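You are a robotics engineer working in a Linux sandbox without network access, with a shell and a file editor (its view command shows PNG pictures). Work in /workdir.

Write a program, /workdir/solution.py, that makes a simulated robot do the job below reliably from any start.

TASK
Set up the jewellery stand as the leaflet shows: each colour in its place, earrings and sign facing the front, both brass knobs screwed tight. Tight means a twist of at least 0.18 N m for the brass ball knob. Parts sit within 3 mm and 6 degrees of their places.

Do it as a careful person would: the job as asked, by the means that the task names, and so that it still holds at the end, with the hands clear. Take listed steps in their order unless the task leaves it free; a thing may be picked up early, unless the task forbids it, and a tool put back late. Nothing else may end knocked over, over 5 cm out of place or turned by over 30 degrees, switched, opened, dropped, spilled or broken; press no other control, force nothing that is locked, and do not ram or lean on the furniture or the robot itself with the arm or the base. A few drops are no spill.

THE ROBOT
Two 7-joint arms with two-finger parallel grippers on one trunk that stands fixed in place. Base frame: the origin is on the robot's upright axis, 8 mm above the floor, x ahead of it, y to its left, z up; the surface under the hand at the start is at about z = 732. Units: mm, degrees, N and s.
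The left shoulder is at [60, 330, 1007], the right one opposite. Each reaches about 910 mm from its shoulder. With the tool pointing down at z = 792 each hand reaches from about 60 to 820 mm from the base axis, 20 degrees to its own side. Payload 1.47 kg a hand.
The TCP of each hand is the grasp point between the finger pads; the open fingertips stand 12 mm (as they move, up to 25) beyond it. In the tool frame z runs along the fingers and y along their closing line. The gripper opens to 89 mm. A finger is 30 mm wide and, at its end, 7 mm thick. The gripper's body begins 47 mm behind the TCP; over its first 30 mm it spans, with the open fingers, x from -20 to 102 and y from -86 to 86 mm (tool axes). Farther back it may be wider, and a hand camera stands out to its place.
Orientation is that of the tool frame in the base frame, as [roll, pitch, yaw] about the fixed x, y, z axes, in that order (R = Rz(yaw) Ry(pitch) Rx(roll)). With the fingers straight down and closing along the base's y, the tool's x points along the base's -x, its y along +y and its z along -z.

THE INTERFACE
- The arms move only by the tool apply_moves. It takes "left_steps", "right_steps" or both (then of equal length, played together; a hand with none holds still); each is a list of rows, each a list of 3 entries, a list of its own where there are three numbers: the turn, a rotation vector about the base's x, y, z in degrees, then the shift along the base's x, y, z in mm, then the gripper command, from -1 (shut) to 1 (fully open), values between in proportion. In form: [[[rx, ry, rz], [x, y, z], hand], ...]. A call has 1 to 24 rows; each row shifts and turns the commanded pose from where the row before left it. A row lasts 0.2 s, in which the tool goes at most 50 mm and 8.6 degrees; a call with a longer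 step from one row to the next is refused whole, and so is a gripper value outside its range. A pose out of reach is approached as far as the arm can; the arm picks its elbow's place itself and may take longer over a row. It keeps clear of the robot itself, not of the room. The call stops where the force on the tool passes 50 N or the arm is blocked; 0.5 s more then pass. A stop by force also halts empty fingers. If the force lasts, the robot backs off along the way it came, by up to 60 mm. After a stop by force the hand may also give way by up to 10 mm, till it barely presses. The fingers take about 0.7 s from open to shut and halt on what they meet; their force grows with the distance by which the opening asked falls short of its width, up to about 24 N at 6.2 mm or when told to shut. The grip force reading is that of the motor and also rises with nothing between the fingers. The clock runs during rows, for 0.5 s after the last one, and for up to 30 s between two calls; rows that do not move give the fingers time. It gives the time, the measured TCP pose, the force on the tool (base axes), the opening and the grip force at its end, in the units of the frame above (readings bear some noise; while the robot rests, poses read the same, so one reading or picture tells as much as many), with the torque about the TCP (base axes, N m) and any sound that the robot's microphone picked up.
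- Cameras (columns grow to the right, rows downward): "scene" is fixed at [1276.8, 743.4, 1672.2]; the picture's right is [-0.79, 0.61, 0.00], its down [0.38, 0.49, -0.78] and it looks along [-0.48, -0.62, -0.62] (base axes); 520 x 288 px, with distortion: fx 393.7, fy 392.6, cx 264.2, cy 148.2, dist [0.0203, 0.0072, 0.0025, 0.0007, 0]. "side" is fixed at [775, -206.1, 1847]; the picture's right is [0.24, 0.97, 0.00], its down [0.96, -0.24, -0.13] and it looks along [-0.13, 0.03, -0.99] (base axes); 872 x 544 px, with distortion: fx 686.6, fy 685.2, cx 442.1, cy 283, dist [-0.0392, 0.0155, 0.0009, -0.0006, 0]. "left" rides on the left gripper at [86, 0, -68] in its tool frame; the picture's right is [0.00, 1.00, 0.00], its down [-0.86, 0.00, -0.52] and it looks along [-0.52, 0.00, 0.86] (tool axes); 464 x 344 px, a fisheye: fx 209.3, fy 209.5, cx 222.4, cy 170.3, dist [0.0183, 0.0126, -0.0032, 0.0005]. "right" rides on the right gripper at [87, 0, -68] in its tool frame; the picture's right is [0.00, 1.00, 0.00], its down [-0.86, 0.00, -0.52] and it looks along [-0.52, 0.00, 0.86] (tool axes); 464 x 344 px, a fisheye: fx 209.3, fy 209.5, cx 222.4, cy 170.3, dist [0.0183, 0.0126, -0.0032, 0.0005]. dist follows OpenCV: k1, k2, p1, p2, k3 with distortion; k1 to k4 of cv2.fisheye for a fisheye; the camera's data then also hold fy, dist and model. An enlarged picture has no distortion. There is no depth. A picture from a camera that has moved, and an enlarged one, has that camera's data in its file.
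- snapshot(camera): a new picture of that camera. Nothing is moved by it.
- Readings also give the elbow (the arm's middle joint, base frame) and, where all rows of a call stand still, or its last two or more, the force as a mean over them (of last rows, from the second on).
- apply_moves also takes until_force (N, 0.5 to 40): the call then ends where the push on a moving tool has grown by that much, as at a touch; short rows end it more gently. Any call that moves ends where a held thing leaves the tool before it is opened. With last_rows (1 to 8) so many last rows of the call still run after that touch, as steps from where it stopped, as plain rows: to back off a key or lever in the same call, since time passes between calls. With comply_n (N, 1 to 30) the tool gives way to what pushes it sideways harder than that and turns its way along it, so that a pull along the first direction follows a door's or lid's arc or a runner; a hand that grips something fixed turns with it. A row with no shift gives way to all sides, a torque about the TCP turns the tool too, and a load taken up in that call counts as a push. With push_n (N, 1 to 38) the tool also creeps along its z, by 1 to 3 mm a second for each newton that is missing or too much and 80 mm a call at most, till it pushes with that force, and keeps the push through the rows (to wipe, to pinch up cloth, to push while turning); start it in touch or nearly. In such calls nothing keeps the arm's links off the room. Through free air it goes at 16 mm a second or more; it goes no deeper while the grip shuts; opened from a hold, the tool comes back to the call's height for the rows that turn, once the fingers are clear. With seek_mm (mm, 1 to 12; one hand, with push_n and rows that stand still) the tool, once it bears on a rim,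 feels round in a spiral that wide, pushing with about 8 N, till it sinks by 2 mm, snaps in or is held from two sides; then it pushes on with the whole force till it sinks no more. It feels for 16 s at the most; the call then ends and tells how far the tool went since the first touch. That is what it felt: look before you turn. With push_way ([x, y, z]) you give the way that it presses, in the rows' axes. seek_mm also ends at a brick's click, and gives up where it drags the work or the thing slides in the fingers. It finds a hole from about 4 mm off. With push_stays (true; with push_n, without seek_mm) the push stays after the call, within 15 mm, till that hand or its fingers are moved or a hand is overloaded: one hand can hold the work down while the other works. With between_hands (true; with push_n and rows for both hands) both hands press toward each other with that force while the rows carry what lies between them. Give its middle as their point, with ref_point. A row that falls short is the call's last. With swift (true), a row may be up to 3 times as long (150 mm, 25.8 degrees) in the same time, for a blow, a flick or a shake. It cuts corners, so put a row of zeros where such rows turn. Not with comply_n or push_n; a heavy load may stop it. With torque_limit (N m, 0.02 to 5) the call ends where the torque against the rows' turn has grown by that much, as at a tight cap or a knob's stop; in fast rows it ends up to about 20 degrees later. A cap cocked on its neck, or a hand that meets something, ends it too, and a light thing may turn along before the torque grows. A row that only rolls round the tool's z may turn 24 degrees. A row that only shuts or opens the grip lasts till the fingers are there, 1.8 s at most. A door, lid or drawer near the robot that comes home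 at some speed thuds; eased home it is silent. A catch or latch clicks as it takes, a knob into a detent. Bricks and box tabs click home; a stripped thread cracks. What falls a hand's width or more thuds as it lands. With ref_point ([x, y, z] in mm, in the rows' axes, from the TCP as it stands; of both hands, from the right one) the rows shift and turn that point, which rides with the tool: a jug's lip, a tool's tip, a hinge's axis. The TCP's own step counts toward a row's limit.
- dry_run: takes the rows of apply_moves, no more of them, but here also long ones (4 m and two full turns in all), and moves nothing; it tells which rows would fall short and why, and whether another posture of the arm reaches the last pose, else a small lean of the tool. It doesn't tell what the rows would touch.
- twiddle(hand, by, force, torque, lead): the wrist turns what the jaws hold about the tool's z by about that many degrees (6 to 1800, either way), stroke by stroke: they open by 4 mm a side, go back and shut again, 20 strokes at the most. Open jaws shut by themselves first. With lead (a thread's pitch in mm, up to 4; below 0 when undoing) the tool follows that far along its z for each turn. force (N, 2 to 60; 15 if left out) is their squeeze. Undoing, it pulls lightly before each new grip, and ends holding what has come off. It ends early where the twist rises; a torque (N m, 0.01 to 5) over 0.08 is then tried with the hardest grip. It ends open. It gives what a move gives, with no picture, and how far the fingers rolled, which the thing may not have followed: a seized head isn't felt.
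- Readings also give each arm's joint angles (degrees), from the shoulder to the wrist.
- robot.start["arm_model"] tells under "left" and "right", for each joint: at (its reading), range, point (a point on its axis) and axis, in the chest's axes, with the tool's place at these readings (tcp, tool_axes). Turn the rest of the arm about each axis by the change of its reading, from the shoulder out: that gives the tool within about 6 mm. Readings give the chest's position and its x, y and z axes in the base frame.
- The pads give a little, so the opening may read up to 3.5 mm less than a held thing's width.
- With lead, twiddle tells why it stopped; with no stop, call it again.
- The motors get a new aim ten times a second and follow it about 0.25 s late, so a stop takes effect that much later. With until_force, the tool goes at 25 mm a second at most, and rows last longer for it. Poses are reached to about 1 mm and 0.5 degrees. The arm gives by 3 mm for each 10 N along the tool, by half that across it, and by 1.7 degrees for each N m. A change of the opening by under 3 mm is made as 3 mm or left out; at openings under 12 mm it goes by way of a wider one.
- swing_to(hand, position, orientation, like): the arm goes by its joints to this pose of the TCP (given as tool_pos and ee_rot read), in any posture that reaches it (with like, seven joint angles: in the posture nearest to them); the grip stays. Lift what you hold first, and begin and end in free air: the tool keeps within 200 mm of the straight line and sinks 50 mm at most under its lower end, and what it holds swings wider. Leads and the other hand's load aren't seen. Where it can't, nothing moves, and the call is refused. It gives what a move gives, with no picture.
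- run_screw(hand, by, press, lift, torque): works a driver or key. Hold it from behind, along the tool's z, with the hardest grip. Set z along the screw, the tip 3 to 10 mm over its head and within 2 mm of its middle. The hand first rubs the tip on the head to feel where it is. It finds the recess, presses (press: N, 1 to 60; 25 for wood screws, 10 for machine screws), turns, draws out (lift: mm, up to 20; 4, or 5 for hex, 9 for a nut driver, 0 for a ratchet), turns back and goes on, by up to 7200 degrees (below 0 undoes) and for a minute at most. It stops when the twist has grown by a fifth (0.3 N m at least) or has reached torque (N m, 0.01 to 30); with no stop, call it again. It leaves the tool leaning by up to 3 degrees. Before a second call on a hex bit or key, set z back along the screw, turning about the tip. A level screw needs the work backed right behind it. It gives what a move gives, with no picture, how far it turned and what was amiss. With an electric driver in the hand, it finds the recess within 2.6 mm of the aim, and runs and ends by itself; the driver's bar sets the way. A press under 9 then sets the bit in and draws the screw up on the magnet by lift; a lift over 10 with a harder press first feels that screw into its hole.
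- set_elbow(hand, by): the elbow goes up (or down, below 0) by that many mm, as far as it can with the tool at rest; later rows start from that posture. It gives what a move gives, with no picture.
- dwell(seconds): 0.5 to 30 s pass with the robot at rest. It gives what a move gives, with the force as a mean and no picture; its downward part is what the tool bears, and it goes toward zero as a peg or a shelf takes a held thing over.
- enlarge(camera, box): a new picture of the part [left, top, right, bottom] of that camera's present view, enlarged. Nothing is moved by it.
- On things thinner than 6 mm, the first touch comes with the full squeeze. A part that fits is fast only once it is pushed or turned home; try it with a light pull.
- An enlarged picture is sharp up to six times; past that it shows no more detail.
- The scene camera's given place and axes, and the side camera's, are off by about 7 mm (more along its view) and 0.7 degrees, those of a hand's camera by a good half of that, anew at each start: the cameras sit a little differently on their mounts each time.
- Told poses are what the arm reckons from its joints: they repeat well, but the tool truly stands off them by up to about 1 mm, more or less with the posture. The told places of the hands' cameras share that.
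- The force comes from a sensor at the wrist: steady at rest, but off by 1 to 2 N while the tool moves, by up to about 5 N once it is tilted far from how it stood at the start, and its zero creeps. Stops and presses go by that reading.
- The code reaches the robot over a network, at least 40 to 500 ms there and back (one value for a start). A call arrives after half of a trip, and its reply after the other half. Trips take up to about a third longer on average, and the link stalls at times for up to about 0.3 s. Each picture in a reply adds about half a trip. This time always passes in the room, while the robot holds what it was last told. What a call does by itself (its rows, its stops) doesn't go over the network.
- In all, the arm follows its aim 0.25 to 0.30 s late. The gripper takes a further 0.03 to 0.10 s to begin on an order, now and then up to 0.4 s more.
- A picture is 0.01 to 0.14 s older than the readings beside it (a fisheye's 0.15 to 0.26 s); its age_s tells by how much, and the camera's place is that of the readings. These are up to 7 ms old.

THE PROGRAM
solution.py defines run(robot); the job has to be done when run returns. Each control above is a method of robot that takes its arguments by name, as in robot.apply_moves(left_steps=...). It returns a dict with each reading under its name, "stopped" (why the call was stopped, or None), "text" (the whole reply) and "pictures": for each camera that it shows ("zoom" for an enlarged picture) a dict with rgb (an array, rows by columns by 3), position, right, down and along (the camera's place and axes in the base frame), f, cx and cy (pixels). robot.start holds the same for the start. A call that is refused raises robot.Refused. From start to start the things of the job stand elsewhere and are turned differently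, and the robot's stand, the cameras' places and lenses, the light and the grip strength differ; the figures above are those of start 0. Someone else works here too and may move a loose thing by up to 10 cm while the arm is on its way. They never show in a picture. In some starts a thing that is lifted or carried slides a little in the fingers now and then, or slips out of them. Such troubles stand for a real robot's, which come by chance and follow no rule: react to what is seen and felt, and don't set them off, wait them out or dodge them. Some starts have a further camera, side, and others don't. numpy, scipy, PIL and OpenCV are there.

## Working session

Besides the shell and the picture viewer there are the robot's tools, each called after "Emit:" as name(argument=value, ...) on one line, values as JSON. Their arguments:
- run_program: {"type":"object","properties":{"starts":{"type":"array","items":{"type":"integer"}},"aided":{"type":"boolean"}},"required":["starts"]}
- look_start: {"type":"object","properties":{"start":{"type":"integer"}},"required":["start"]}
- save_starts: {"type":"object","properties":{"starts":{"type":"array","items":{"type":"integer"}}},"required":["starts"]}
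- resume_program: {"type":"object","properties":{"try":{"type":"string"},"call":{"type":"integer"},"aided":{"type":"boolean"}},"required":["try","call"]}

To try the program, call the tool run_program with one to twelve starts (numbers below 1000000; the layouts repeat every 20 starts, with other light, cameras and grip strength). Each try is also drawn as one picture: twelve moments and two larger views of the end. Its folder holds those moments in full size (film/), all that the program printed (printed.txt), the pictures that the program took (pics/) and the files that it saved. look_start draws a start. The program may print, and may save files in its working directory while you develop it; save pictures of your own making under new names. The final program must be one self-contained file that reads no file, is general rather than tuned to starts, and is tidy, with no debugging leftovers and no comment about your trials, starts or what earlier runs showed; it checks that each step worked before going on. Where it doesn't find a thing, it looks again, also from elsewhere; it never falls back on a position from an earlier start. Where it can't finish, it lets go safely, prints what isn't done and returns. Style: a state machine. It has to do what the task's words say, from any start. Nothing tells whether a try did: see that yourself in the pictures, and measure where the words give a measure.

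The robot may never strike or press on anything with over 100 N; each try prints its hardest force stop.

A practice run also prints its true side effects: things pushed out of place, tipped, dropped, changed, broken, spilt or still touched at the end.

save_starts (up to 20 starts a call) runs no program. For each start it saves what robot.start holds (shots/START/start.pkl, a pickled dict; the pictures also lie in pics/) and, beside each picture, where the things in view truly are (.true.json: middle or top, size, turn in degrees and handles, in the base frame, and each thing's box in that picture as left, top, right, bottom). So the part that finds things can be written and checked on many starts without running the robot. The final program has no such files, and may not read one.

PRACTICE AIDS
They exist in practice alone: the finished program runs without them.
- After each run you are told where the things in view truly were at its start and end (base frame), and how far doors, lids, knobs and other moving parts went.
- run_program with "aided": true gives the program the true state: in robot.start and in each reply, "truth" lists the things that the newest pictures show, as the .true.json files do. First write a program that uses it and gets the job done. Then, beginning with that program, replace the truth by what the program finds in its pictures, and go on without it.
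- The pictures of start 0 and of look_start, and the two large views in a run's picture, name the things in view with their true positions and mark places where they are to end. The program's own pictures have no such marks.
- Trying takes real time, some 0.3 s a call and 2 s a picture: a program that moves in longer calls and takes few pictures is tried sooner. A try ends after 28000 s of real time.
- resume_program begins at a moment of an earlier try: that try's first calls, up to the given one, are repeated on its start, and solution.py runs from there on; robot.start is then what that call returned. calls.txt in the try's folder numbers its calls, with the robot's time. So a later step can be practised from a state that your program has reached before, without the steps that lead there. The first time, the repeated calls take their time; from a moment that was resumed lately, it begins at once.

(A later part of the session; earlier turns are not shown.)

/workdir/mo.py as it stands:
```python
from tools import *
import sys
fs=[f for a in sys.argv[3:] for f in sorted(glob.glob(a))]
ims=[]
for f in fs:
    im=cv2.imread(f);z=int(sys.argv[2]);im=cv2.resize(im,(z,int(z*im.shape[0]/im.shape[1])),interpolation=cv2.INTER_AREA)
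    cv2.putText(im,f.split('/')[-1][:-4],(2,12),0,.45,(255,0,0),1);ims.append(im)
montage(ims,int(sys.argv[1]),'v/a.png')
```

Emit:
run_program(starts=[74,71,76,77,78], aided=true)

```text
start 74: the program ran to its end; ended at 795 s after 363 calls; force stops 0; side effects: none; picture: runs/042_start74/film.png
truly, at the start (base frame, mm): cream display plinth middle [698.0, 193.0, 751.0], turned 103.0 degrees; square brass post middle [787.0, -254.0, 798.0], turned 106.0 degrees; square brass post middle [771.0, -196.0, 798.0], turned 106.0 degrees; walnut bridge middle [880.0, -108.0, 769.0], turned 106.0 degrees; grey ring cone middle [649.0, -48.0, 750.0], turned 101.0 degrees; wide gold ring middle [678.0, 473.0, 760.0], turned 100.0 degrees; pink earring card middle [593.0, 596.0, 776.0], turned 100.0 degrees; green brooch pad middle [743.0, 532.0, 767.0], turned 100.0 degrees; grey ring cone middle [697.0, -281.0, 766.0], turned 17.0 degrees; wide red ring middle [669.0, 524.0, 760.0], turned 100.0 degrees; blue earring card middle [622.0, 423.0, 776.0], turned 100.0 degrees; purple brooch pad middle [721.0, 581.0, 767.0], turned -171.0 degrees; grey ring cone middle [641.0, -135.0, 766.0], turned -38.0 degrees; wide teal ring middle [686.0, 421.0, 760.0], turned 100.0 degrees; yellow earring card middle [608.0, 510.0, 776.0], turned 100.0 degrees; orange brooch pad middle [757.0, 449.0, 767.0], turned 100.0 degrees
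truly, at the end (base frame, mm): cream display plinth middle [698.0, 193.0, 751.0], turned 103.0 degrees; square brass post middle [607.0, 297.0, 804.0], turned 103.0 degrees; square brass post middle [661.0, 59.0, 804.0], turned 103.0 degrees; walnut bridge middle [660.0, 174.0, 784.0], turned 102.0 degrees; grey ring cone middle [649.0, -48.0, 750.0], turned 101.0 degrees; wide gold ring middle [678.0, 473.0, 760.0], turned 100.0 degrees; pink earring card middle [593.0, 596.0, 776.0], turned 100.0 degrees; green brooch pad middle [743.0, 532.0, 767.0], turned 100.0 degrees; grey ring cone middle [697.0, -281.0, 766.0], turned 17.0 degrees; wide red ring middle [669.0, 524.0, 760.0], turned 100.0 degrees; blue earring card middle [622.0, 423.0, 776.0], turned 100.0 degrees; purple brooch pad middle [721.0, 581.0, 767.0], turned -171.0 degrees; grey ring cone middle [641.0, -135.0, 766.0], turned -38.0 degrees; wide teal ring middle [686.0, 421.0, 760.0], turned 100.0 degrees; yellow earring card middle [608.0, 510.0, 776.0], turned 100.0 degrees; orange brooch pad middle [757.0, 449.0, 767.0], turned 100.0 degrees
clearing away the gold knob: the gold knob has slipped out of the fingers
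bridge 1: the plinth is no longer where it was
bridge 1: the plinth is no longer where it was
bridge 1: the plinth is no longer where it was
bridge 1: the plinth is no longer where it was
bridge 1: too many attempts
Not done: bridge 1, knob 2, knob 1, cone 3, cone 2, cone 1, ring 1, ring 2, ring 3, card 1, card 2, card 3, pad 1, pad 2, pad 3, sign 1
tilts br90 co106 ca1 ca1 ca1
real 1014 s, cpu 195 s, 394 MB

start 71: the program ran to its end; ended at 1930 s after 829 calls; force stops 0; side effects: none; picture: runs/042_start71/film.png
truly, at the start (base frame, mm): cream display plinth middle [641.0, -117.0, 742.0], turned -106.0 degrees; square brass post middle [488.0, -549.0, 789.0], turned 67.0 degrees; square brass post middle [512.0, -494.0, 789.0], turned 67.0 degrees; walnut bridge middle [652.0, -495.0, 760.0], turned 67.0 degrees; grey ring cone middle [431.0, -443.0, 740.0], turned 55.0 degrees; wide gold ring middle [740.0, 142.0, 750.0], turned 75.0 degrees; pink earring card middle [714.0, 290.0, 767.0], turned 75.0 degrees; green brooch pad middle [819.0, 186.0, 758.0], turned 48.0 degrees; grey ring cone middle [414.0, -500.0, 740.0], turned 9.0 degrees; wide red ring middle [754.0, 193.0, 750.0], turned 75.0 degrees; blue earring card middle [669.0, 120.0, 767.0], turned 75.0 degrees; purple brooch pad middle [846.0, 252.0, 758.0], turned 75.0 degrees; grey ring cone middle [515.0, -282.0, 740.0], turned -133.0 degrees; wide teal ring middle [727.0, 92.0, 750.0], turned 75.0 degrees; yellow earring card middle [692.0, 205.0, 767.0], turned 75.0 degrees; orange brooch pad middle [802.0, 88.0, 758.0], turned 75.0 degrees
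truly, at the end (base frame, mm): cream display plinth middle [639.0, -115.0, 742.0], turned -108.0 degrees; square brass post middle [739.0, -19.0, 795.0], turned 160.0 degrees; square brass post middle [664.0, -251.0, 795.0], turned 70.0 degrees; walnut bridge middle [701.0, -134.0, 832.0], turned 72.0 degrees; grey ring cone middle [720.0, -75.0, 856.0], turned 102.0 degrees; wide gold ring middle [721.0, -76.0, 853.0], turned 93.0 degrees; pink earring card middle [662.0, -43.0, 773.0], turned -108.0 degrees; green brooch pad middle [616.0, 8.0, 760.0], turned -18.0 degrees; grey ring cone middle [702.0, -134.0, 856.0], turned 154.0 degrees; wide red ring middle [702.0, -134.0, 853.0], turned 21.0 degrees; blue earring card middle [639.0, -115.0, 773.0], turned -108.0 degrees; purple brooch pad middle [594.0, -58.0, 760.0], turned -17.0 degrees; grey ring cone middle [683.0, -193.0, 856.0], turned -63.0 degrees; wide teal ring middle [683.0, -193.0, 853.0], turned 29.0 degrees; yellow earring card middle [615.0, -186.0, 773.0], turned -108.0 degrees; orange brooch pad middle [573.0, -126.0, 760.0], turned 72.0 degrees
knob 1: tightened with 0.26 N m
knob 2: tightened with 0.33 N m
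pad 2: the purple pad is no longer where it was
sign 1: the black sign has slipped out of the fingers
The stand is set up.
tilts ca1 ca1 ca1
real 2344 s, cpu 316 s, 437 MB

start 76: the program ran to its end; ended at 4785 s after 1433 calls; force stops 0; side effects: none; picture: runs/042_start76/film.png
truly, at the start (base frame, mm): cream display plinth middle [677.0, 51.0, 753.0], turned 88.0 degrees; square brass post middle [603.0, -408.0, 800.0], turned 91.0 degrees; square brass post middle [603.0, -348.0, 800.0], turned 91.0 degrees; walnut bridge middle [731.0, -292.0, 771.0], turned 91.0 degrees; grey ring cone middle [524.0, -408.0, 768.0], turned 157.0 degrees; wide gold ring middle [660.0, 334.0, 761.0], turned 88.0 degrees; pink earring card middle [602.0, 472.0, 778.0], turned 88.0 degrees; green brooch pad middle [742.0, 390.0, 769.0], turned 110.0 degrees; grey ring cone middle [529.0, -335.0, 768.0], turned 103.0 degrees; wide red ring middle [662.0, 386.0, 761.0], turned 88.0 degrees; blue earring card middle [596.0, 296.0, 778.0], turned 88.0 degrees; purple brooch pad middle [739.0, 464.0, 769.0], turned 88.0 degrees; grey ring cone middle [585.0, -113.0, 761.0], turned -19.0 degrees; wide teal ring middle [658.0, 282.0, 761.0], turned 88.0 degrees; yellow earring card middle [599.0, 384.0, 778.0], turned 88.0 degrees; orange brooch pad middle [732.0, 294.0, 769.0], turned 88.0 degrees
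truly, at the end (base frame, mm): cream display plinth middle [677.0, 51.0, 753.0], turned 88.0 degrees; square brass post middle [616.0, 175.0, 806.0], turned 175.0 degrees; square brass post middle [606.0, -68.0, 806.0], turned 85.0 degrees; walnut bridge middle [611.0, 53.0, 843.0], turned 88.0 degrees; grey ring cone middle [524.0, -408.0, 768.0], turned 157.0 degrees; wide gold ring middle [660.0, 334.0, 761.0], turned 88.0 degrees; pink earring card middle [602.0, 472.0, 778.0], turned 88.0 degrees; green brooch pad middle [742.0, 390.0, 769.0], turned 110.0 degrees; grey ring cone middle [529.0, -335.0, 768.0], turned 103.0 degrees; wide red ring middle [662.0, 386.0, 761.0], turned 88.0 degrees; blue earring card middle [596.0, 296.0, 778.0], turned 88.0 degrees; purple brooch pad middle [739.0, 464.0, 769.0], turned 88.0 degrees; grey ring cone middle [585.0, -113.0, 761.0], turned -18.0 degrees; wide teal ring middle [658.0, 282.0, 761.0], turned 88.0 degrees; yellow earring card middle [599.0, 384.0, 778.0], turned 88.0 degrees; orange brooch pad middle [732.0, 294.0, 769.0], turned 88.0 degrees
post 2: the gold post does not go into its place
post 2: the gold post has slipped out of the fingers
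post 2: the gold post does not go into its place
knob 2: tightened with 0.32 N m
knob 1: tightened with 0.28 N m
cone 3: the grey cone is nowhere to be seen
cone 3: the grey cone is nowhere to be seen
cone 3: the grey cone is nowhere to be seen
cone 3: the grey cone is nowhere to be seen
cone 3: the grey cone is nowhere to be seen
cone 3: the grey cone is nowhere to be seen
cone 3: the grey cone is nowhere to be seen
cone 3: the grey cone is nowhere to be seen
cone 3: the grey cone is nowhere to be seen
cone 3: the grey cone is nowhere to be seen
cone 3: the grey cone is nowhere to be seen
cone 3: the grey cone is nowhere to be seen
cone 3: the grey cone is nowhere to be seen
cone 3: the grey cone is nowhere to be seen
cone 3: the grey cone is nowhere to be seen
cone 3: the grey cone is nowhere to be seen
Not done: cone 3, cone 2, cone 1, ring 1, ring 2, ring 3, card 1, card 2, card 3, pad 1, pad 2, pad 3, sign 1
tilts ca1 ca1 co59 ca1
real 5837 s, cpu 2192 s, 511 MB

start 77: the program ran to its end; ended at 4751 s after 1629 calls; force stops 0; side effects: none; picture: runs/042_start77/film.png
truly, at the start (base frame, mm): cream display plinth middle [715.0, 22.0, 749.0], turned 101.0 degrees; square brass post middle [755.0, -428.0, 795.0], turned 104.0 degrees; square brass post middle [741.0, -370.0, 795.0], turned 104.0 degrees; walnut bridge middle [853.0, -285.0, 767.0], turned 104.0 degrees; grey ring cone middle [650.0, -310.0, 763.0], turned -160.0 degrees; wide gold ring middle [636.0, 294.0, 757.0], turned 101.0 degrees; pink earring card middle [549.0, 416.0, 774.0], turned 101.0 degrees; green brooch pad middle [700.0, 355.0, 764.0], turned 101.0 degrees; grey ring cone middle [710.0, -502.0, 763.0], turned 48.0 degrees; wide red ring middle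 [613.0, 338.0, 757.0], turned -39.0 degrees; blue earring card middle [581.0, 243.0, 774.0], turned 101.0 degrees; purple brooch pad middle [684.0, 439.0, 764.0], turned 101.0 degrees; grey ring cone middle [662.0, -376.0, 763.0], turned -59.0 degrees; wide teal ring middle [645.0, 243.0, 757.0], turned 101.0 degrees; yellow earring card middle [565.0, 330.0, 774.0], turned 101.0 degrees; orange brooch pad middle [715.0, 272.0, 764.0], turned 101.0 degrees
truly, at the end (base frame, mm): cream display plinth middle [715.0, 22.0, 749.0], turned 101.0 degrees; square brass post middle [628.0, 130.0, 801.0], turned 99.0 degrees; square brass post middle [673.0, -110.0, 801.0], turned 98.0 degrees; walnut bridge middle [651.0, 11.0, 839.0], turned 101.0 degrees; grey ring cone middle [640.0, 73.0, 862.0], turned -7.0 degrees; wide gold ring middle [663.0, -49.0, 860.0], turned 91.0 degrees; pink earring card middle [729.0, -51.0, 780.0], turned 101.0 degrees; green brooch pad middle [795.0, -74.0, 766.0], turned 10.0 degrees; grey ring cone middle [652.0, 11.0, 862.0], turned 103.0 degrees; wide red ring middle [652.0, 11.0, 860.0], turned -71.0 degrees; blue earring card middle [715.0, 22.0, 780.0], turned 101.0 degrees; purple brooch pad middle [781.0, -6.0, 766.0], turned -169.0 degrees; grey ring cone middle [663.0, -50.0, 862.0], turned -29.0 degrees; wide teal ring middle [639.0, 71.0, 860.0], turned 88.0 degrees; yellow earring card middle [702.0, 96.0, 780.0], turned 101.0 degrees; orange brooch pad middle [769.0, 63.0, 766.0], turned 100.0 degrees
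knob 2: tightened with 0.35 N m
knob 1: tightened with 0.29 N m
ring 2: no grip takes the red ring to its place for now
pad 1: the green pad has slipped out of the fingers
cone 1: the grey cone is nowhere to be seen
cone 1: the grey cone is nowhere to be seen
cone 1: no grip takes the grey cone to its place for now
cone 1: no grip takes the grey cone to its place for now
cone 1: the grey cone is nowhere to be seen
cone 1: no grip takes the grey cone to its place for now
cone 1: the grey cone is nowhere to be seen
cone 1: the grey cone is nowhere to be seen
cone 1: no grip takes the grey cone to its place for now
cone 1: the grey cone is nowhere to be seen
cone 1: the grey cone is nowhere to be seen
Not done: cone 1, ring 1, card 1, card 2, card 3, pad 1, sign 1
tilts ca1 ca1
real 5729 s, cpu 1916 s, 610 MB

start 78: the program ran to its end; ended at 1342 s after 568 calls; force stops 0; side effects: none; picture: runs/042_start78/film.png
truly, at the start (base frame, mm): cream display plinth middle [694.0, -108.0, 756.0], turned 86.0 degrees; square brass post middle [578.0, -561.0, 803.0], turned 86.0 degrees; square brass post middle [582.0, -501.0, 803.0], turned 86.0 degrees; walnut bridge middle [715.0, -456.0, 774.0], turned 86.0 degrees; grey ring cone middle [586.0, -278.0, 771.0], turned 94.0 degrees; wide gold ring middle [687.0, 175.0, 764.0], turned 86.0 degrees; pink earring card middle [635.0, 315.0, 781.0], turned 86.0 degrees; green brooch pad middle [764.0, 217.0, 772.0], turned 86.0 degrees; grey ring cone middle [591.0, -387.0, 778.0], turned 86.0 degrees; wide red ring middle [691.0, 227.0, 764.0], turned 86.0 degrees; blue earring card middle [621.0, 140.0, 781.0], turned 86.0 degrees; purple brooch pad middle [771.0, 302.0, 772.0], turned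 86.0 degrees; grey ring cone middle [529.0, -566.0, 771.0], turned -164.0 degrees; wide teal ring middle [683.0, 123.0, 764.0], turned 86.0 degrees; yellow earring card middle [628.0, 227.0, 781.0], turned 86.0 degrees; orange brooch pad middle [758.0, 132.0, 772.0], turned 86.0 degrees
truly, at the end (base frame, mm): cream display plinth middle [694.0, -108.0, 756.0], turned 86.0 degrees; square brass post middle [637.0, 18.0, 809.0], turned 84.0 degrees; square brass post middle [618.0, -225.0, 809.0], turned 83.0 degrees; walnut bridge middle [628.0, -103.0, 846.0], turned 86.0 degrees; grey ring cone middle [628.0, -104.0, 870.0], turned -100.0 degrees; wide gold ring middle [624.0, -165.0, 867.0], turned 85.0 degrees; pink earring card middle [696.0, -33.0, 787.0], turned 86.0 degrees; green brooch pad middle [765.0, 217.0, 772.0], turned 86.0 degrees; grey ring cone middle [633.0, -41.0, 870.0], turned 116.0 degrees; wide red ring middle [629.0, -103.0, 867.0], turned 62.0 degrees; blue earring card middle [694.0, -109.0, 787.0], turned 86.0 degrees; purple brooch pad middle [771.0, 302.0, 772.0], turned 86.0 degrees; grey ring cone middle [624.0, -165.0, 870.0], turned -149.0 degrees; wide teal ring middle [633.0, -42.0, 867.0], turned 73.0 degrees; yellow earring card middle [628.0, 227.0, 781.0], turned 86.0 degrees; orange brooch pad middle [758.0, 132.0, 772.0], turned 86.0 degrees
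knob 2: the gold knob is no longer where it was
knob 2: tightened with 0.31 N m
knob 1: tightened with 0.35 N m
card 1: no grip takes the pink card to its place for now
card 3: too many attempts
Not done: card 1, card 3, pad 1, pad 2, pad 3, sign 1
tilts ca6 ca1 ca1
real 1643 s, cpu 258 s, 394 MB
```

```bash
cd /workdir; sed -n '/locate_bridge/,$p' runs/042_start74/log.txt | cut -c1-170 | head -90
```

```text
106 locate_bridge0 walnut bridge [ 879.4 -107.8  769.2] tilt 1 [-0.5 -0.3  0. ] 1s
106 plan_bridge0 1s
110 locate_knobX gold knob [ 814.5 -168.3  769.8] tilt 0 [ 0.3 -1.7 -0.8] 3s
110 plan_knobX right cost 2.1 GRASP [ 742.4 -330.1  739.2] lean 17/17 tilt 0 41 41 1s
116 grasp_knobX 26.0 28.3 [-0.2  0.2 -0.5] 0s
   call 117 apply_moves stopped in row 7 (right hand): the held thing left the tool; the commanded pose is now the measured one []
117 carry_knobX SETBACK the gold knob has slipped out of the fingers
118 recover_knobX 0s
131 locate_knobX gold knob [ 783.2 -260.2  768.5] tilt 59 [36.2 66.  21.8] 12s
131 plan_knobX right cost 4.2 GRASP [ 638.9 -271.5  739.2] lean 22/37 tilt 0 41 41 3s
137 grasp_knobX 25.5 27.2 [ 0.4 -0.2 -0.7] 0s
   regrip False [-0.2 -0.1  0.1 -0.2  0.1  0.2] sup 0.77
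141 set_down_knobX 0s
148 locate_knobX gold knob [ 638.9 -271.2  753.8] tilt 0 [-0.1  0.3 -0.4] 3s
152 locate_bridge0 walnut bridge [ 879.6 -108.   769.2] tilt 1 [ 0.2 -0.3  0. ] 1s
152 plan_bridge0 right cost 3.0 DRAG [ 781.5 -135.7  755.6] lean 40/40 tilt 1 60 60 1s
   press [ 1.4  0.9 -0.9] [0.6 0.2 4.3]
160 drag_bridge0 0s
169 locate_bridge0 walnut bridge [ 837.5 -119.1  766.3] tilt 10 [57.  17.   4.8] 4s
169 plan_bridge0 right cost 1.3 PULL [ 797.5 -128.1  760.1] lean 36/36 tilt 10 60 60 1s
175 pull_bridge0 0s
184 locate_bridge0 walnut bridge [ 827.7 -121.7  762.1] tilt 1 [30.1  6.3 -4. ] 4s
184 plan_bridge0 right cost 2.2 PULL [ 751.6 -139.3  756.1] lean 32/32 tilt 1 60 60 1s
   call 189 apply_moves stopped in row 7 (right hand): the force on the tool changed by as much as was asked; the commanded pose now lies on the row's line, as far along 
190 pull_bridge0 0s
199 locate_bridge0 walnut bridge [ 814.6 -125.2  761.9] tilt 0 [63.  14.1 -0.2] 4s
199 plan_bridge0 right cost 1.6 PULL [ 761.6 -135.8  755.9] lean 28/28 tilt 0 60 60 1s
205 pull_bridge0 0s
210 locate_bridge0 walnut bridge [ 763.7 -136.5  761.6] tilt 1 [ 2.  -0.8 -0.2] 2s
210 plan_bridge0 right cost 1.3 PULL [ 723.9 -150.1  755.6] lean 16/16 tilt 1 60 60 1s
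216 pull_bridge0 0s
221 locate_bridge0 walnut bridge [ 726.6 -146.9  761.5] tilt 0 [ 2.8  3.2 -0.1] 2s
221 plan_bridge0 right cost 5.8 GRASP goal lean 37/37 tilt 0 58 58 0s
227 grasp_bridge0 42.0 28.0 [ 0.1  0.4 -1.1] 0s
   regrip False [-0.5 -0.1  0.1 -0.2 -0.1  0.1] sup 0.64
230 align_bridge0 SETBACK the plinth is no longer where it was
230 recover_bridge0 0s
   regrip False [ 0.2 -0.1 -0.   0.1  0.1 -0.1] sup 0.57
234 set_down_bridge0 0s
241 locate_bridge0 walnut bridge [ 723.5 -148.9  761.6] tilt 0 [-0.5 -0.2  0.1] 3s
241 plan_bridge0 right cost 5.8 GRASP goal lean 37/37 tilt 0 58 58 0s
247 grasp_bridge0 42.0 28.0 [ 0.3  0.5 -1.1] 0s
   regrip False [-0.1  0.   0.4  0.1 -0.1 -0.7] sup 0.65
250 align_bridge0 SETBACK the plinth is no longer where it was
250 recover_bridge0 0s
   regrip False [-0.1  0.1 -0.4  0.1  0.1 -0. ] sup 0.62
254 set_down_bridge0 0s
261 locate_bridge0 walnut bridge [ 723.9 -145.5  762. ] tilt 1 [-0.4  0.1  0.4] 3s
261 plan_bridge0 right cost 5.9 GRASP goal lean 37/37 tilt 0 58 58 0s
267 grasp_bridge0 42.0 28.0 [ 0.1  0.4 -0.8] 0s
   regrip False [-0.1 -0.3  0.3  0.8 -0.2 -0.6] sup 0.65
270 align_bridge0 SETBACK the plinth is no longer where it was
270 recover_bridge0 0s
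   regrip False [-0.1  0.2  0.4 -0.3  0.   0.1] sup 0.62
274 set_down_bridge0 0s
281 locate_bridge0 walnut bridge [ 722.4 -148.2  761.7] tilt 0 [-0.3 -0.2 -0.3] 3s
281 plan_bridge0 right cost 5.6 GRASP goal lean 37/37 tilt 0 58 58 0s
287 grasp_bridge0 42.0 27.9 [ 0.2  0.5 -1. ] 0s
   regrip False [-0.2 -0.  -0.2  0.2 -0.1 -0.2] sup 0.65
   press [ 0.7 -0.1 -1.4] [0.  0.7 4.9]
   press [0.5 0.4 0. ] [-0.3  0.4  4.8]
296 seat_bridge0 CARRY [ 0.  -0.  53.6  0.1  0.3  0.1] [ 0.   0.7 -0.9] 0s
   regrip False [ 0.1 -0.2 -0.1  0.2  0.2 -0.2] sup 0.65
299 align_bridge0 SETBACK the plinth is no longer where it was
299 recover_bridge0 0s
   regrip False [ 0.  -0.   0.2 -0.2  0.1  0.2] sup 0.62
303 set_down_bridge0 0s
310 locate_bridge0 walnut bridge [ 722.5 -147.3  761.7] tilt 1 [-0.8  0.2 -0. ] 3s
310 plan_bridge0 right cost 6.2 GRASP goal lean 37/37 tilt 0 58 58 0s
316 grasp_bridge0 42.0 28.3 [ 0.3  0.3 -0.6] 0s
   regrip False [ 0.  -0.3  0.2  0.5 -0.1 -0.3] sup 0.63
   press [ 0.4  0.2 -0.5] [-0.2  0.4  5.2]
   press [0.  0.2 0. ] [0.  0.7 5. ]
325 seat_bridge0 CARRY [-0.1 -0.4 53.4 -0.4  0.4  0.2] [ 0.4  0.6 -0.8] 0s
   regrip False [-0.4 -0.3 -0.   0.   0.1 -0.1] sup 0.63
   press [ 1.3 -0.3 -1.2] [-0.1  0.6  5.6]
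   press [0.2 0.1 0. ] [0.  0.7 5. ]
334 seat_bridge0 CARRY [-0.5 -0.  53.5 -0.   0.6 -0.3] [ 0.2  0.6 -0.8] 0s
   regrip False [-0.   0.2 -0.2 -0.5  0.1  0.4] sup 0.65
   press [ 1.   0.6 -0.8] [-0.3  0.4  4.7]
   press [ 0.7  0.4 -0.2] [0.  0.4 5.2]
343 seat_bridge0 CARRY [-0.5  0.8 53.9 -0.6  1.1 -0.2] [ 0.1  0.6 -0.5] 0s
   regrip False [ 0.4 -0.1  0.2  0.6 -0.1 -0.4] sup 0.66
   press [  0.5   0.  -23.5] [0.2 0.3 1.6]
348 seat_bridge0 RELEASE [ 0.2 -0.2 -0.1  1.2  0.4 -0.5] [0.2 0.3 1.6] 0s
   fit find_in walnut bridge 0.09 [-1.8 -1.2 -0.  -0.5 -0.   0.5]
351 verify_bridge0 False [-0.  0.  0.] [0. 0. 0.] lean -0.0 [('pink', 1), ('blue', 1), ('yell', 1)] 0s
362 locate_bridge0 walnut bridge [657.9 182.3 784.5] tilt 90 [  5.6   8.1 -50.6] 6s
362 plan_bridge0 SETBACK too many attempts
363 finish_bridge0 0s
```

```bash
cd /workdir && sed -n '/locate_card/,$p' runs/042_start78/log.txt | cut -c1-170 | head -50
```

```text
403 locate_card0 pink card [634.4 315.6 781. ] tilt 1 [0.  0.2 0. ] 2s
403 plan_card0 left cost 3.9 GRASP [695.  -31.9 755.1] lean 13/13 tilt 0 18 18 3s
410 grasp_card0 2.2 24.6 [ 0.   0.1 -0.5] 0s
   regrip False [-0.1  0.2 -0.1  0.2  0.1  0.1] sup 0.72
   press [  0.8   0.1 -16.1] [-0.2  0.5  5.9]
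415 seat_card0 RELEASE [ 1.   0.4 -0.4 -0.  -0.  -0. ] [-0.2  0.5  5.9] 0s
422 locate_card0 pink card [695.6 -32.2 787.3] tilt 6 [ 0.8 -0.1  0.1] 2s
422 plan_card0 SETBACK no grip takes the pink card to its place for now
422 recover_card0 0s
426 locate_card1 blue card [620.9 140.5 781. ] tilt 1 [-1.2 -0.8  0. ] 2s
426 plan_card1 right cost 2.4 GRASP goal lean 13/13 tilt 0 18 18 1s
434 grasp_card1 2.2 24.7 [ 0.3 -0.1  0.2] 0s
   regrip False [ 0.   0.   0.1  0.  -0.1 -0.4] sup 0.78
   press [  0.7   0.2 -15.4] [-0.2 -0.5  6.6]
439 seat_card1 RELEASE [ 0.9 -0.3  0.3  0.1 -0.3 -0.2] [-0.2 -0.5  6.6] 0s
   fit find_in blue card 0.80 [ 1.  -0.1 -0.8  0.1  0.3 -0.2]
442 verify_card1 True [ 1.2 -0.1 -0.8] [ 0.1  0.3 -0.2] lean 1.4 [('pink', 6), ('blue', 1), ('yell', 1)] 0s
447 locate_card2 yellow card [627.6 228.3 780.9] tilt 2 [0.3 0.1 0. ] 2s
447 plan_card2 0s
451 locate_cardX pink card [696.  -32.4 787.3] tilt 6 [ 0.9 -0.5  0. ] 2s
451 plan_cardX 2s
455 locate_card2 yellow card [627.9 228.4 781. ] tilt 1 [0.5 0.1 0. ] 2s
455 plan_card2 0s
459 locate_cardX pink card [695.8 -31.5 787.3] tilt 6 [-0.2  0.9  0. ] 2s
459 plan_cardX 2s
463 locate_card2 yellow card [627.8 228.2 781. ] tilt 1 [-0.1 -0.2  0. ] 2s
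463 plan_card2 0s
467 locate_cardX pink card [695.8 -32.3 787.3] tilt 6 [-0.1 -0.7  0. ] 2s
467 plan_cardX 2s
471 locate_card2 yellow card [627.8 228.2 781. ] tilt 2 [0.  0.1 0. ] 2s
471 plan_card2 0s
475 locate_cardX pink card [695.5 -31.5 787.3] tilt 6 [-0.3  0.8  0. ] 2s
475 plan_cardX 2s
479 locate_card2 yellow card [627.7 228.3 781. ] tilt 1 [-0.2  0.   0. ] 2s
479 plan_card2 0s
483 locate_cardX pink card [695.8 -32.  787.3] tilt 6 [ 0.2 -0.7  0. ] 2s
483 plan_cardX 2s
487 locate_card2 yellow card [627.6 228.2 781. ] tilt 1 [-0.  -0.1  0. ] 2s
487 plan_card2 0s
491 locate_cardX pink card [695.6 -31.5 787.3] tilt 6 [-0.2  0.6  0. ] 2s
491 plan_cardX 2s
495 locate_card2 yellow card [627.9 228.  781. ] tilt 1 [ 0.3 -0.2  0. ] 2s
495 plan_card2 0s
499 locate_cardX pink card [695.9 -32.2 787.3] tilt 6 [ 0.4 -0.7  0. ] 2s
499 plan_cardX 2s
503 locate_card2 yellow card [627.7 228.  781. ] tilt 1 [-0.2  0.1  0. ] 2s
503 plan_card2 0s
507 locate_cardX pink card [695.6 -31.7 787.3] tilt 6 [-0.2  0.5  0. ] 2s
507 plan_cardX 2s
511 locate_card2 yellow card [627.8 228.  781. ] tilt 1 [ 0.1 -0.   0. ] 2s
```

```bash
cd /workdir && ls runs/042_start74/o02[23]*align* runs/042_start74/o029*align*; python3 mo.py 3 520 "runs/042_start74/o0229*" "runs/042_start74/o0230*" "runs/042_start74/o0289*" "runs/042_start74/o0290*" "runs/042_start74/o0345*" "runs/042_start74/o0346*"
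```

```text
runs/042_start74/o0229_align_bridge0.png
runs/042_start74/o0230_align_bridge0.png
runs/042_start74/o0232_align_bridge0.png
runs/042_start74/o0233_align_bridge0.png
runs/042_start74/o0290_align_bridge0.png
runs/042_start74/o0298_align_bridge0.png
runs/042_start74/o0299_align_bridge0.png
```

View /workdir/v/a.png

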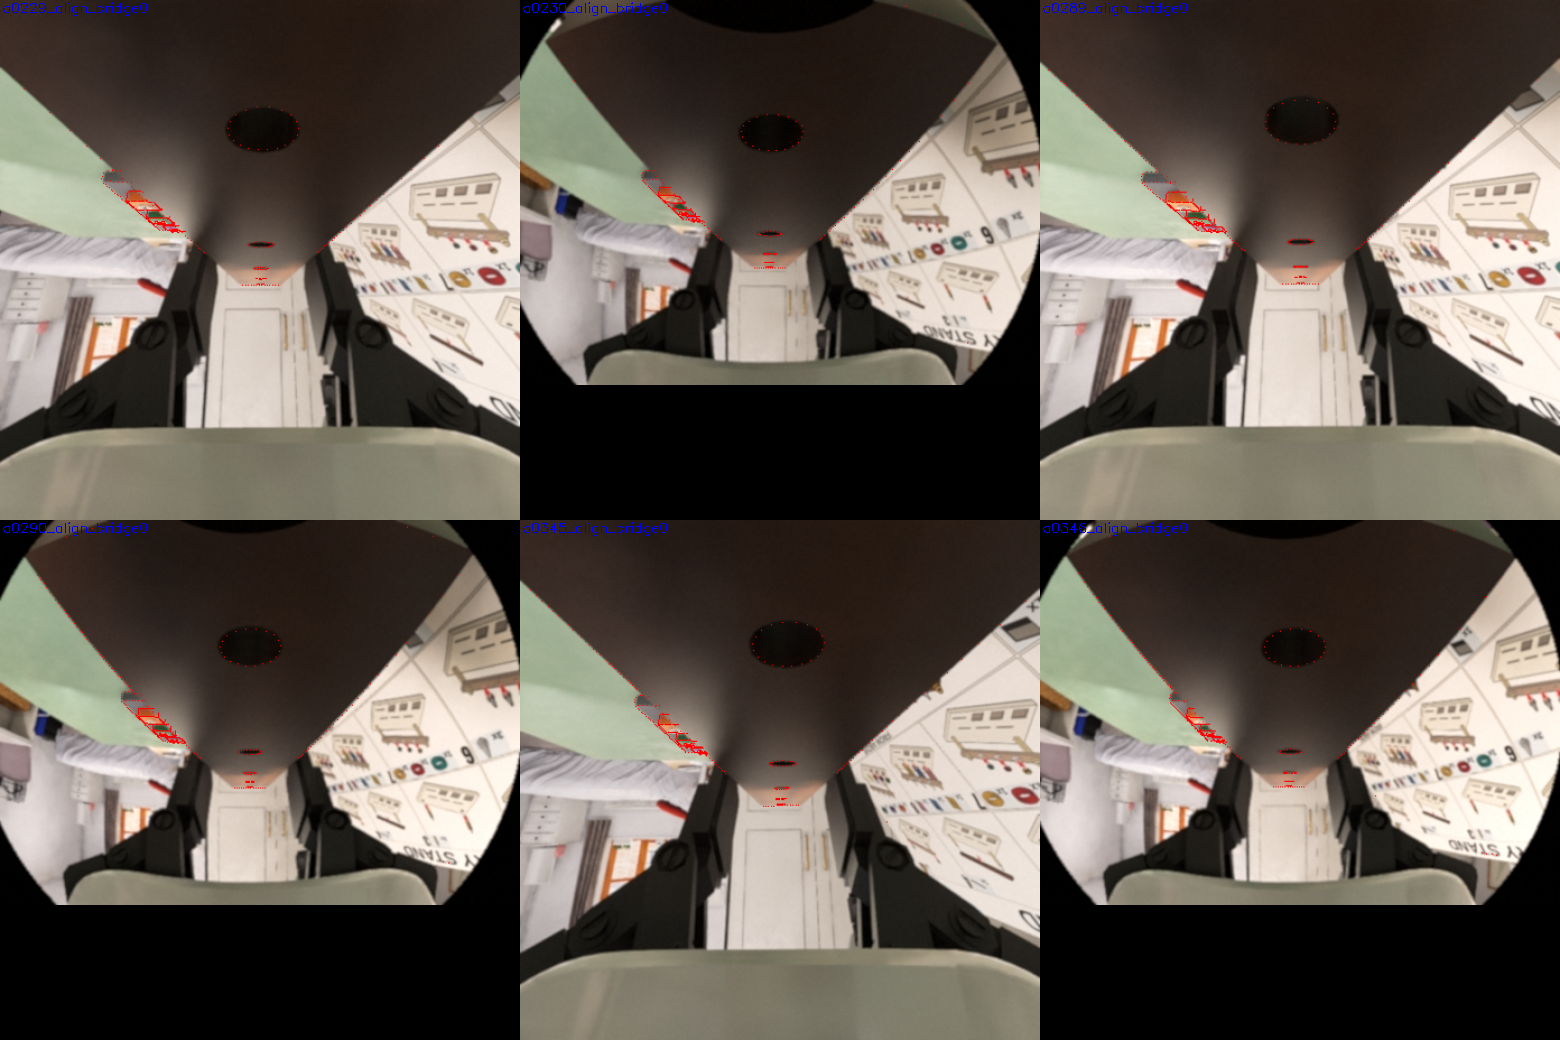

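```bash
cd /workdir && head -70 runs/042_start76/log.txt | cut -c1-200; python3 mo.py 4 390 "runs/042_start76/o00[0-3]*survey*"
```

```text
44 survey_post0 740.6965800751384 [677.1  50.9 752.7] [-6.  -5.5 -1.4 -0.2 -0.1  0.1  0.2  0.4  0.1] [ 1.   0.9 -5.   0.1  0.   0.3 -0.2 -0.4 -0.2] 102s
48 locate_post1 gold post [ 603.8 -408.7  798. ] tilt 0 [-0.7 -0.6  0. ] 1s
48 plan_post1 right cost 2.2 GRASP goal lean 17/17 tilt 0 30 30 0s
54 grasp_post1 13.3 28.0 [-0.2 -0.3  0.5] 0s
   regrip True [-1.3 -0.2  5.1 -1.1  7.3 -0.7] sup 0.54
58 align_post1 0s
   regrip True [ 1.6  0.9  0.6 -0.1  8.5  0. ] sup 0.51
61 align_post1 0s
   regrip True [ 7.1  0.6 -3.  -0.5  6.  -0.1] sup 0.49
64 align_post1 0s
   regrip True [ -8.6  -0.9   0.7   2.9 -16.3  -0.2] sup 0.66
67 align_post1 0s
   regrip False [ 0.1  0.   0.2  1.3 -0.   0.2] sup 0.41
   press [-2.3 -1.4 -0.2] [ 0.1 -0.1  6.3]
   press [ 0.4 -0.1  0. ] [-0.1 -0.7  5.4]
76 seat_post1 SETBACK the gold post does not go into its place
76 recover_post1 0s
77 carry_post1 SETBACK the gold post has slipped out of the fingers
79 recover_post1 0s
88 locate_post1 gold post [ 643.9 -408.1  780.6] tilt 63 [-6.9  0.4 -0.1] 13s
88 plan_post1 right cost 4.6 GRASP goal lean 16/47 tilt 0 30 30 0s
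94 grasp_post1 14.0 27.7 [-0.1 -0.1 -0.8] 0s
   regrip False [-2.2  0.3  1.9 -0.1 -1.5 -0. ] sup 0.77
   press [ 0.8 -1.2 -5.3] [-0.3 -1.3  4.8]
   press [-0.4 -0.6 -0.3] [-0.6 -1.4  4.8]
104 seat_post1 CARRY [-1.4 -1.8 35.6  0.9  0.2  0.1] [ 0.  -0.2 -0.8] 0s
   regrip True [ 1.9 -0.1  3.6  0.1  6.9  0. ] sup 0.86
107 align_post1 0s
   regrip False [ 0.2  0.1  0.1 -0.1 -0.   0.1] sup 0.75
   press [ 0.7  0.3 -5.2] [-0.8 -0.1  5.3]
   press [-0.2 -0.2 -0.1] [-0.5 -0.2  5.3]
116 seat_post1 CARRY [-0.1  0.1 34.9  0.1  0.3  0.1] [ 0.  -0.1 -1. ] 0s
   regrip True [-3.3  0.2  2.9 -0.4 -1.1 -0.5] sup 0.69
119 align_post1 0s
   regrip False [0.1 0.1 0.1 0.1 0.  0.3] sup 0.68
   press [  0.4   0.3 -10. ] [-0.6 -0.7  5.2]
   press [-0.1  0.   0. ] [ 0.5 -0.8  5.3]
128 seat_post1 SETBACK the gold post does not go into its place
128 recover_post1 0s
   regrip True [ 3.4 -0.3 -5.3  0.2 -0.4 -0. ] sup 0.82
132 align_post1 0s
   regrip False [ 0.3 -0.   0.2  0.3  0.   0.3] sup 0.74
136 set_down_post1 0s
159 locate_post1 gold post [ 642.8 -407.8  779.6] tilt 63 [-2.3  1.  -1.5] 32s
159 plan_post1 right cost 4.5 GRASP goal lean 16/47 tilt 0 30 30 0s
165 grasp_post1 14.0 28.0 [ 0.  -0.1 -0.7] 0s
   regrip True [-1.5  0.4  2.9 -0.   0.3 -0. ] sup 0.83
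169 align_post1 0s
   regrip False [-0.4 -0.1 -0.3 -0.   0.  -0.3] sup 0.85
   press [  0.4   0.  -17.8] [ 0.3 -0.1  5. ]
174 seat_post1 RELEASE [ 0.3  0.2 -1.3  0.5 -0.3  0.1] [ 0.3 -0.1  5. ] 0s
   fit find_in gold post 0.90 [-0.2  0.3 -0.3 -0.1  0.1 -1.6]
177 verify_post1 True [-0.1  0.4 -0.3] [ 0.   0.2 88.4] lean 0.0 [('pink', 1), ('blue', 1), ('yell', 1)] 0s
182 locate_post0 gold post [ 603.  -348.8  798. ] tilt 0 [-2.6  0.1 -0. ] 1s
182 plan_post0 right cost 0.2 GRASP goal lean 0/0 tilt 0 30 30 0s
188 grasp_post0 14.0 28.2 [ 0.  -0.2 -0.9] 0s
   regrip False [-0.2 -0.  -0.   0.3 -0.1 -0. ] sup 0.83
   press [ -0.3   0.7 -15.9] [-0.3 -0.5  5.4]
193 seat_post0 RELEASE [ 0.1  0.2  0.5 -0.   0.1  0. ] [-0.3 -0.5  5.4] 0s
   fit find_in gold post 0.81 [-0.1 -0.5 -0.3  0.   0.1 -0.1]
196 verify_post0 True [ 0.  -0.5 -0.3] [ 0.   0.1 -0.1] lean 0.1 [('pink', 1), ('blue', 1), ('yell', 1)] 0s
201 locate_bridge0 walnut bridge [ 731.8 -292.2  770.7] tilt 0 [-1.4  0.3 -0. ] 1s
201 plan_bridge0 right cost 0.8 GRASP goal lean 0/0 tilt 0 58 58 0s
208 grasp_bridge0 42.1 28.1 [ 0.1  0.  -1.1] 0s
   regrip False [-0.2  0.4 -0.  -0.6 -0.1  0.1] sup 0.75
   press [  1.1   0.2 -22.7] [-0.9 -1.3  4.8]
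213 seat_bridge0 RELEASE [ 0.6  0.2  0.3 -0.1 -0.  -0. ] [-0.9 -1.3  4.8] 0s
   fit find_in walnut bridge 0.88 [ 0.5 -0.5 -0.3 -0.1  0.  -0. ]
216 verify_bridge0 True [ 0.5 -0.5 -0.3] [-0.1  0.  -0. ] lean 4.5 [('pink', 1), ('blue', 1), ('yell', 1)] 0s
221 locate_knob1 gold knob [ 671.8 -403.9  771.2] tilt 0 [-1.5  0.  -0. ] 3s
```

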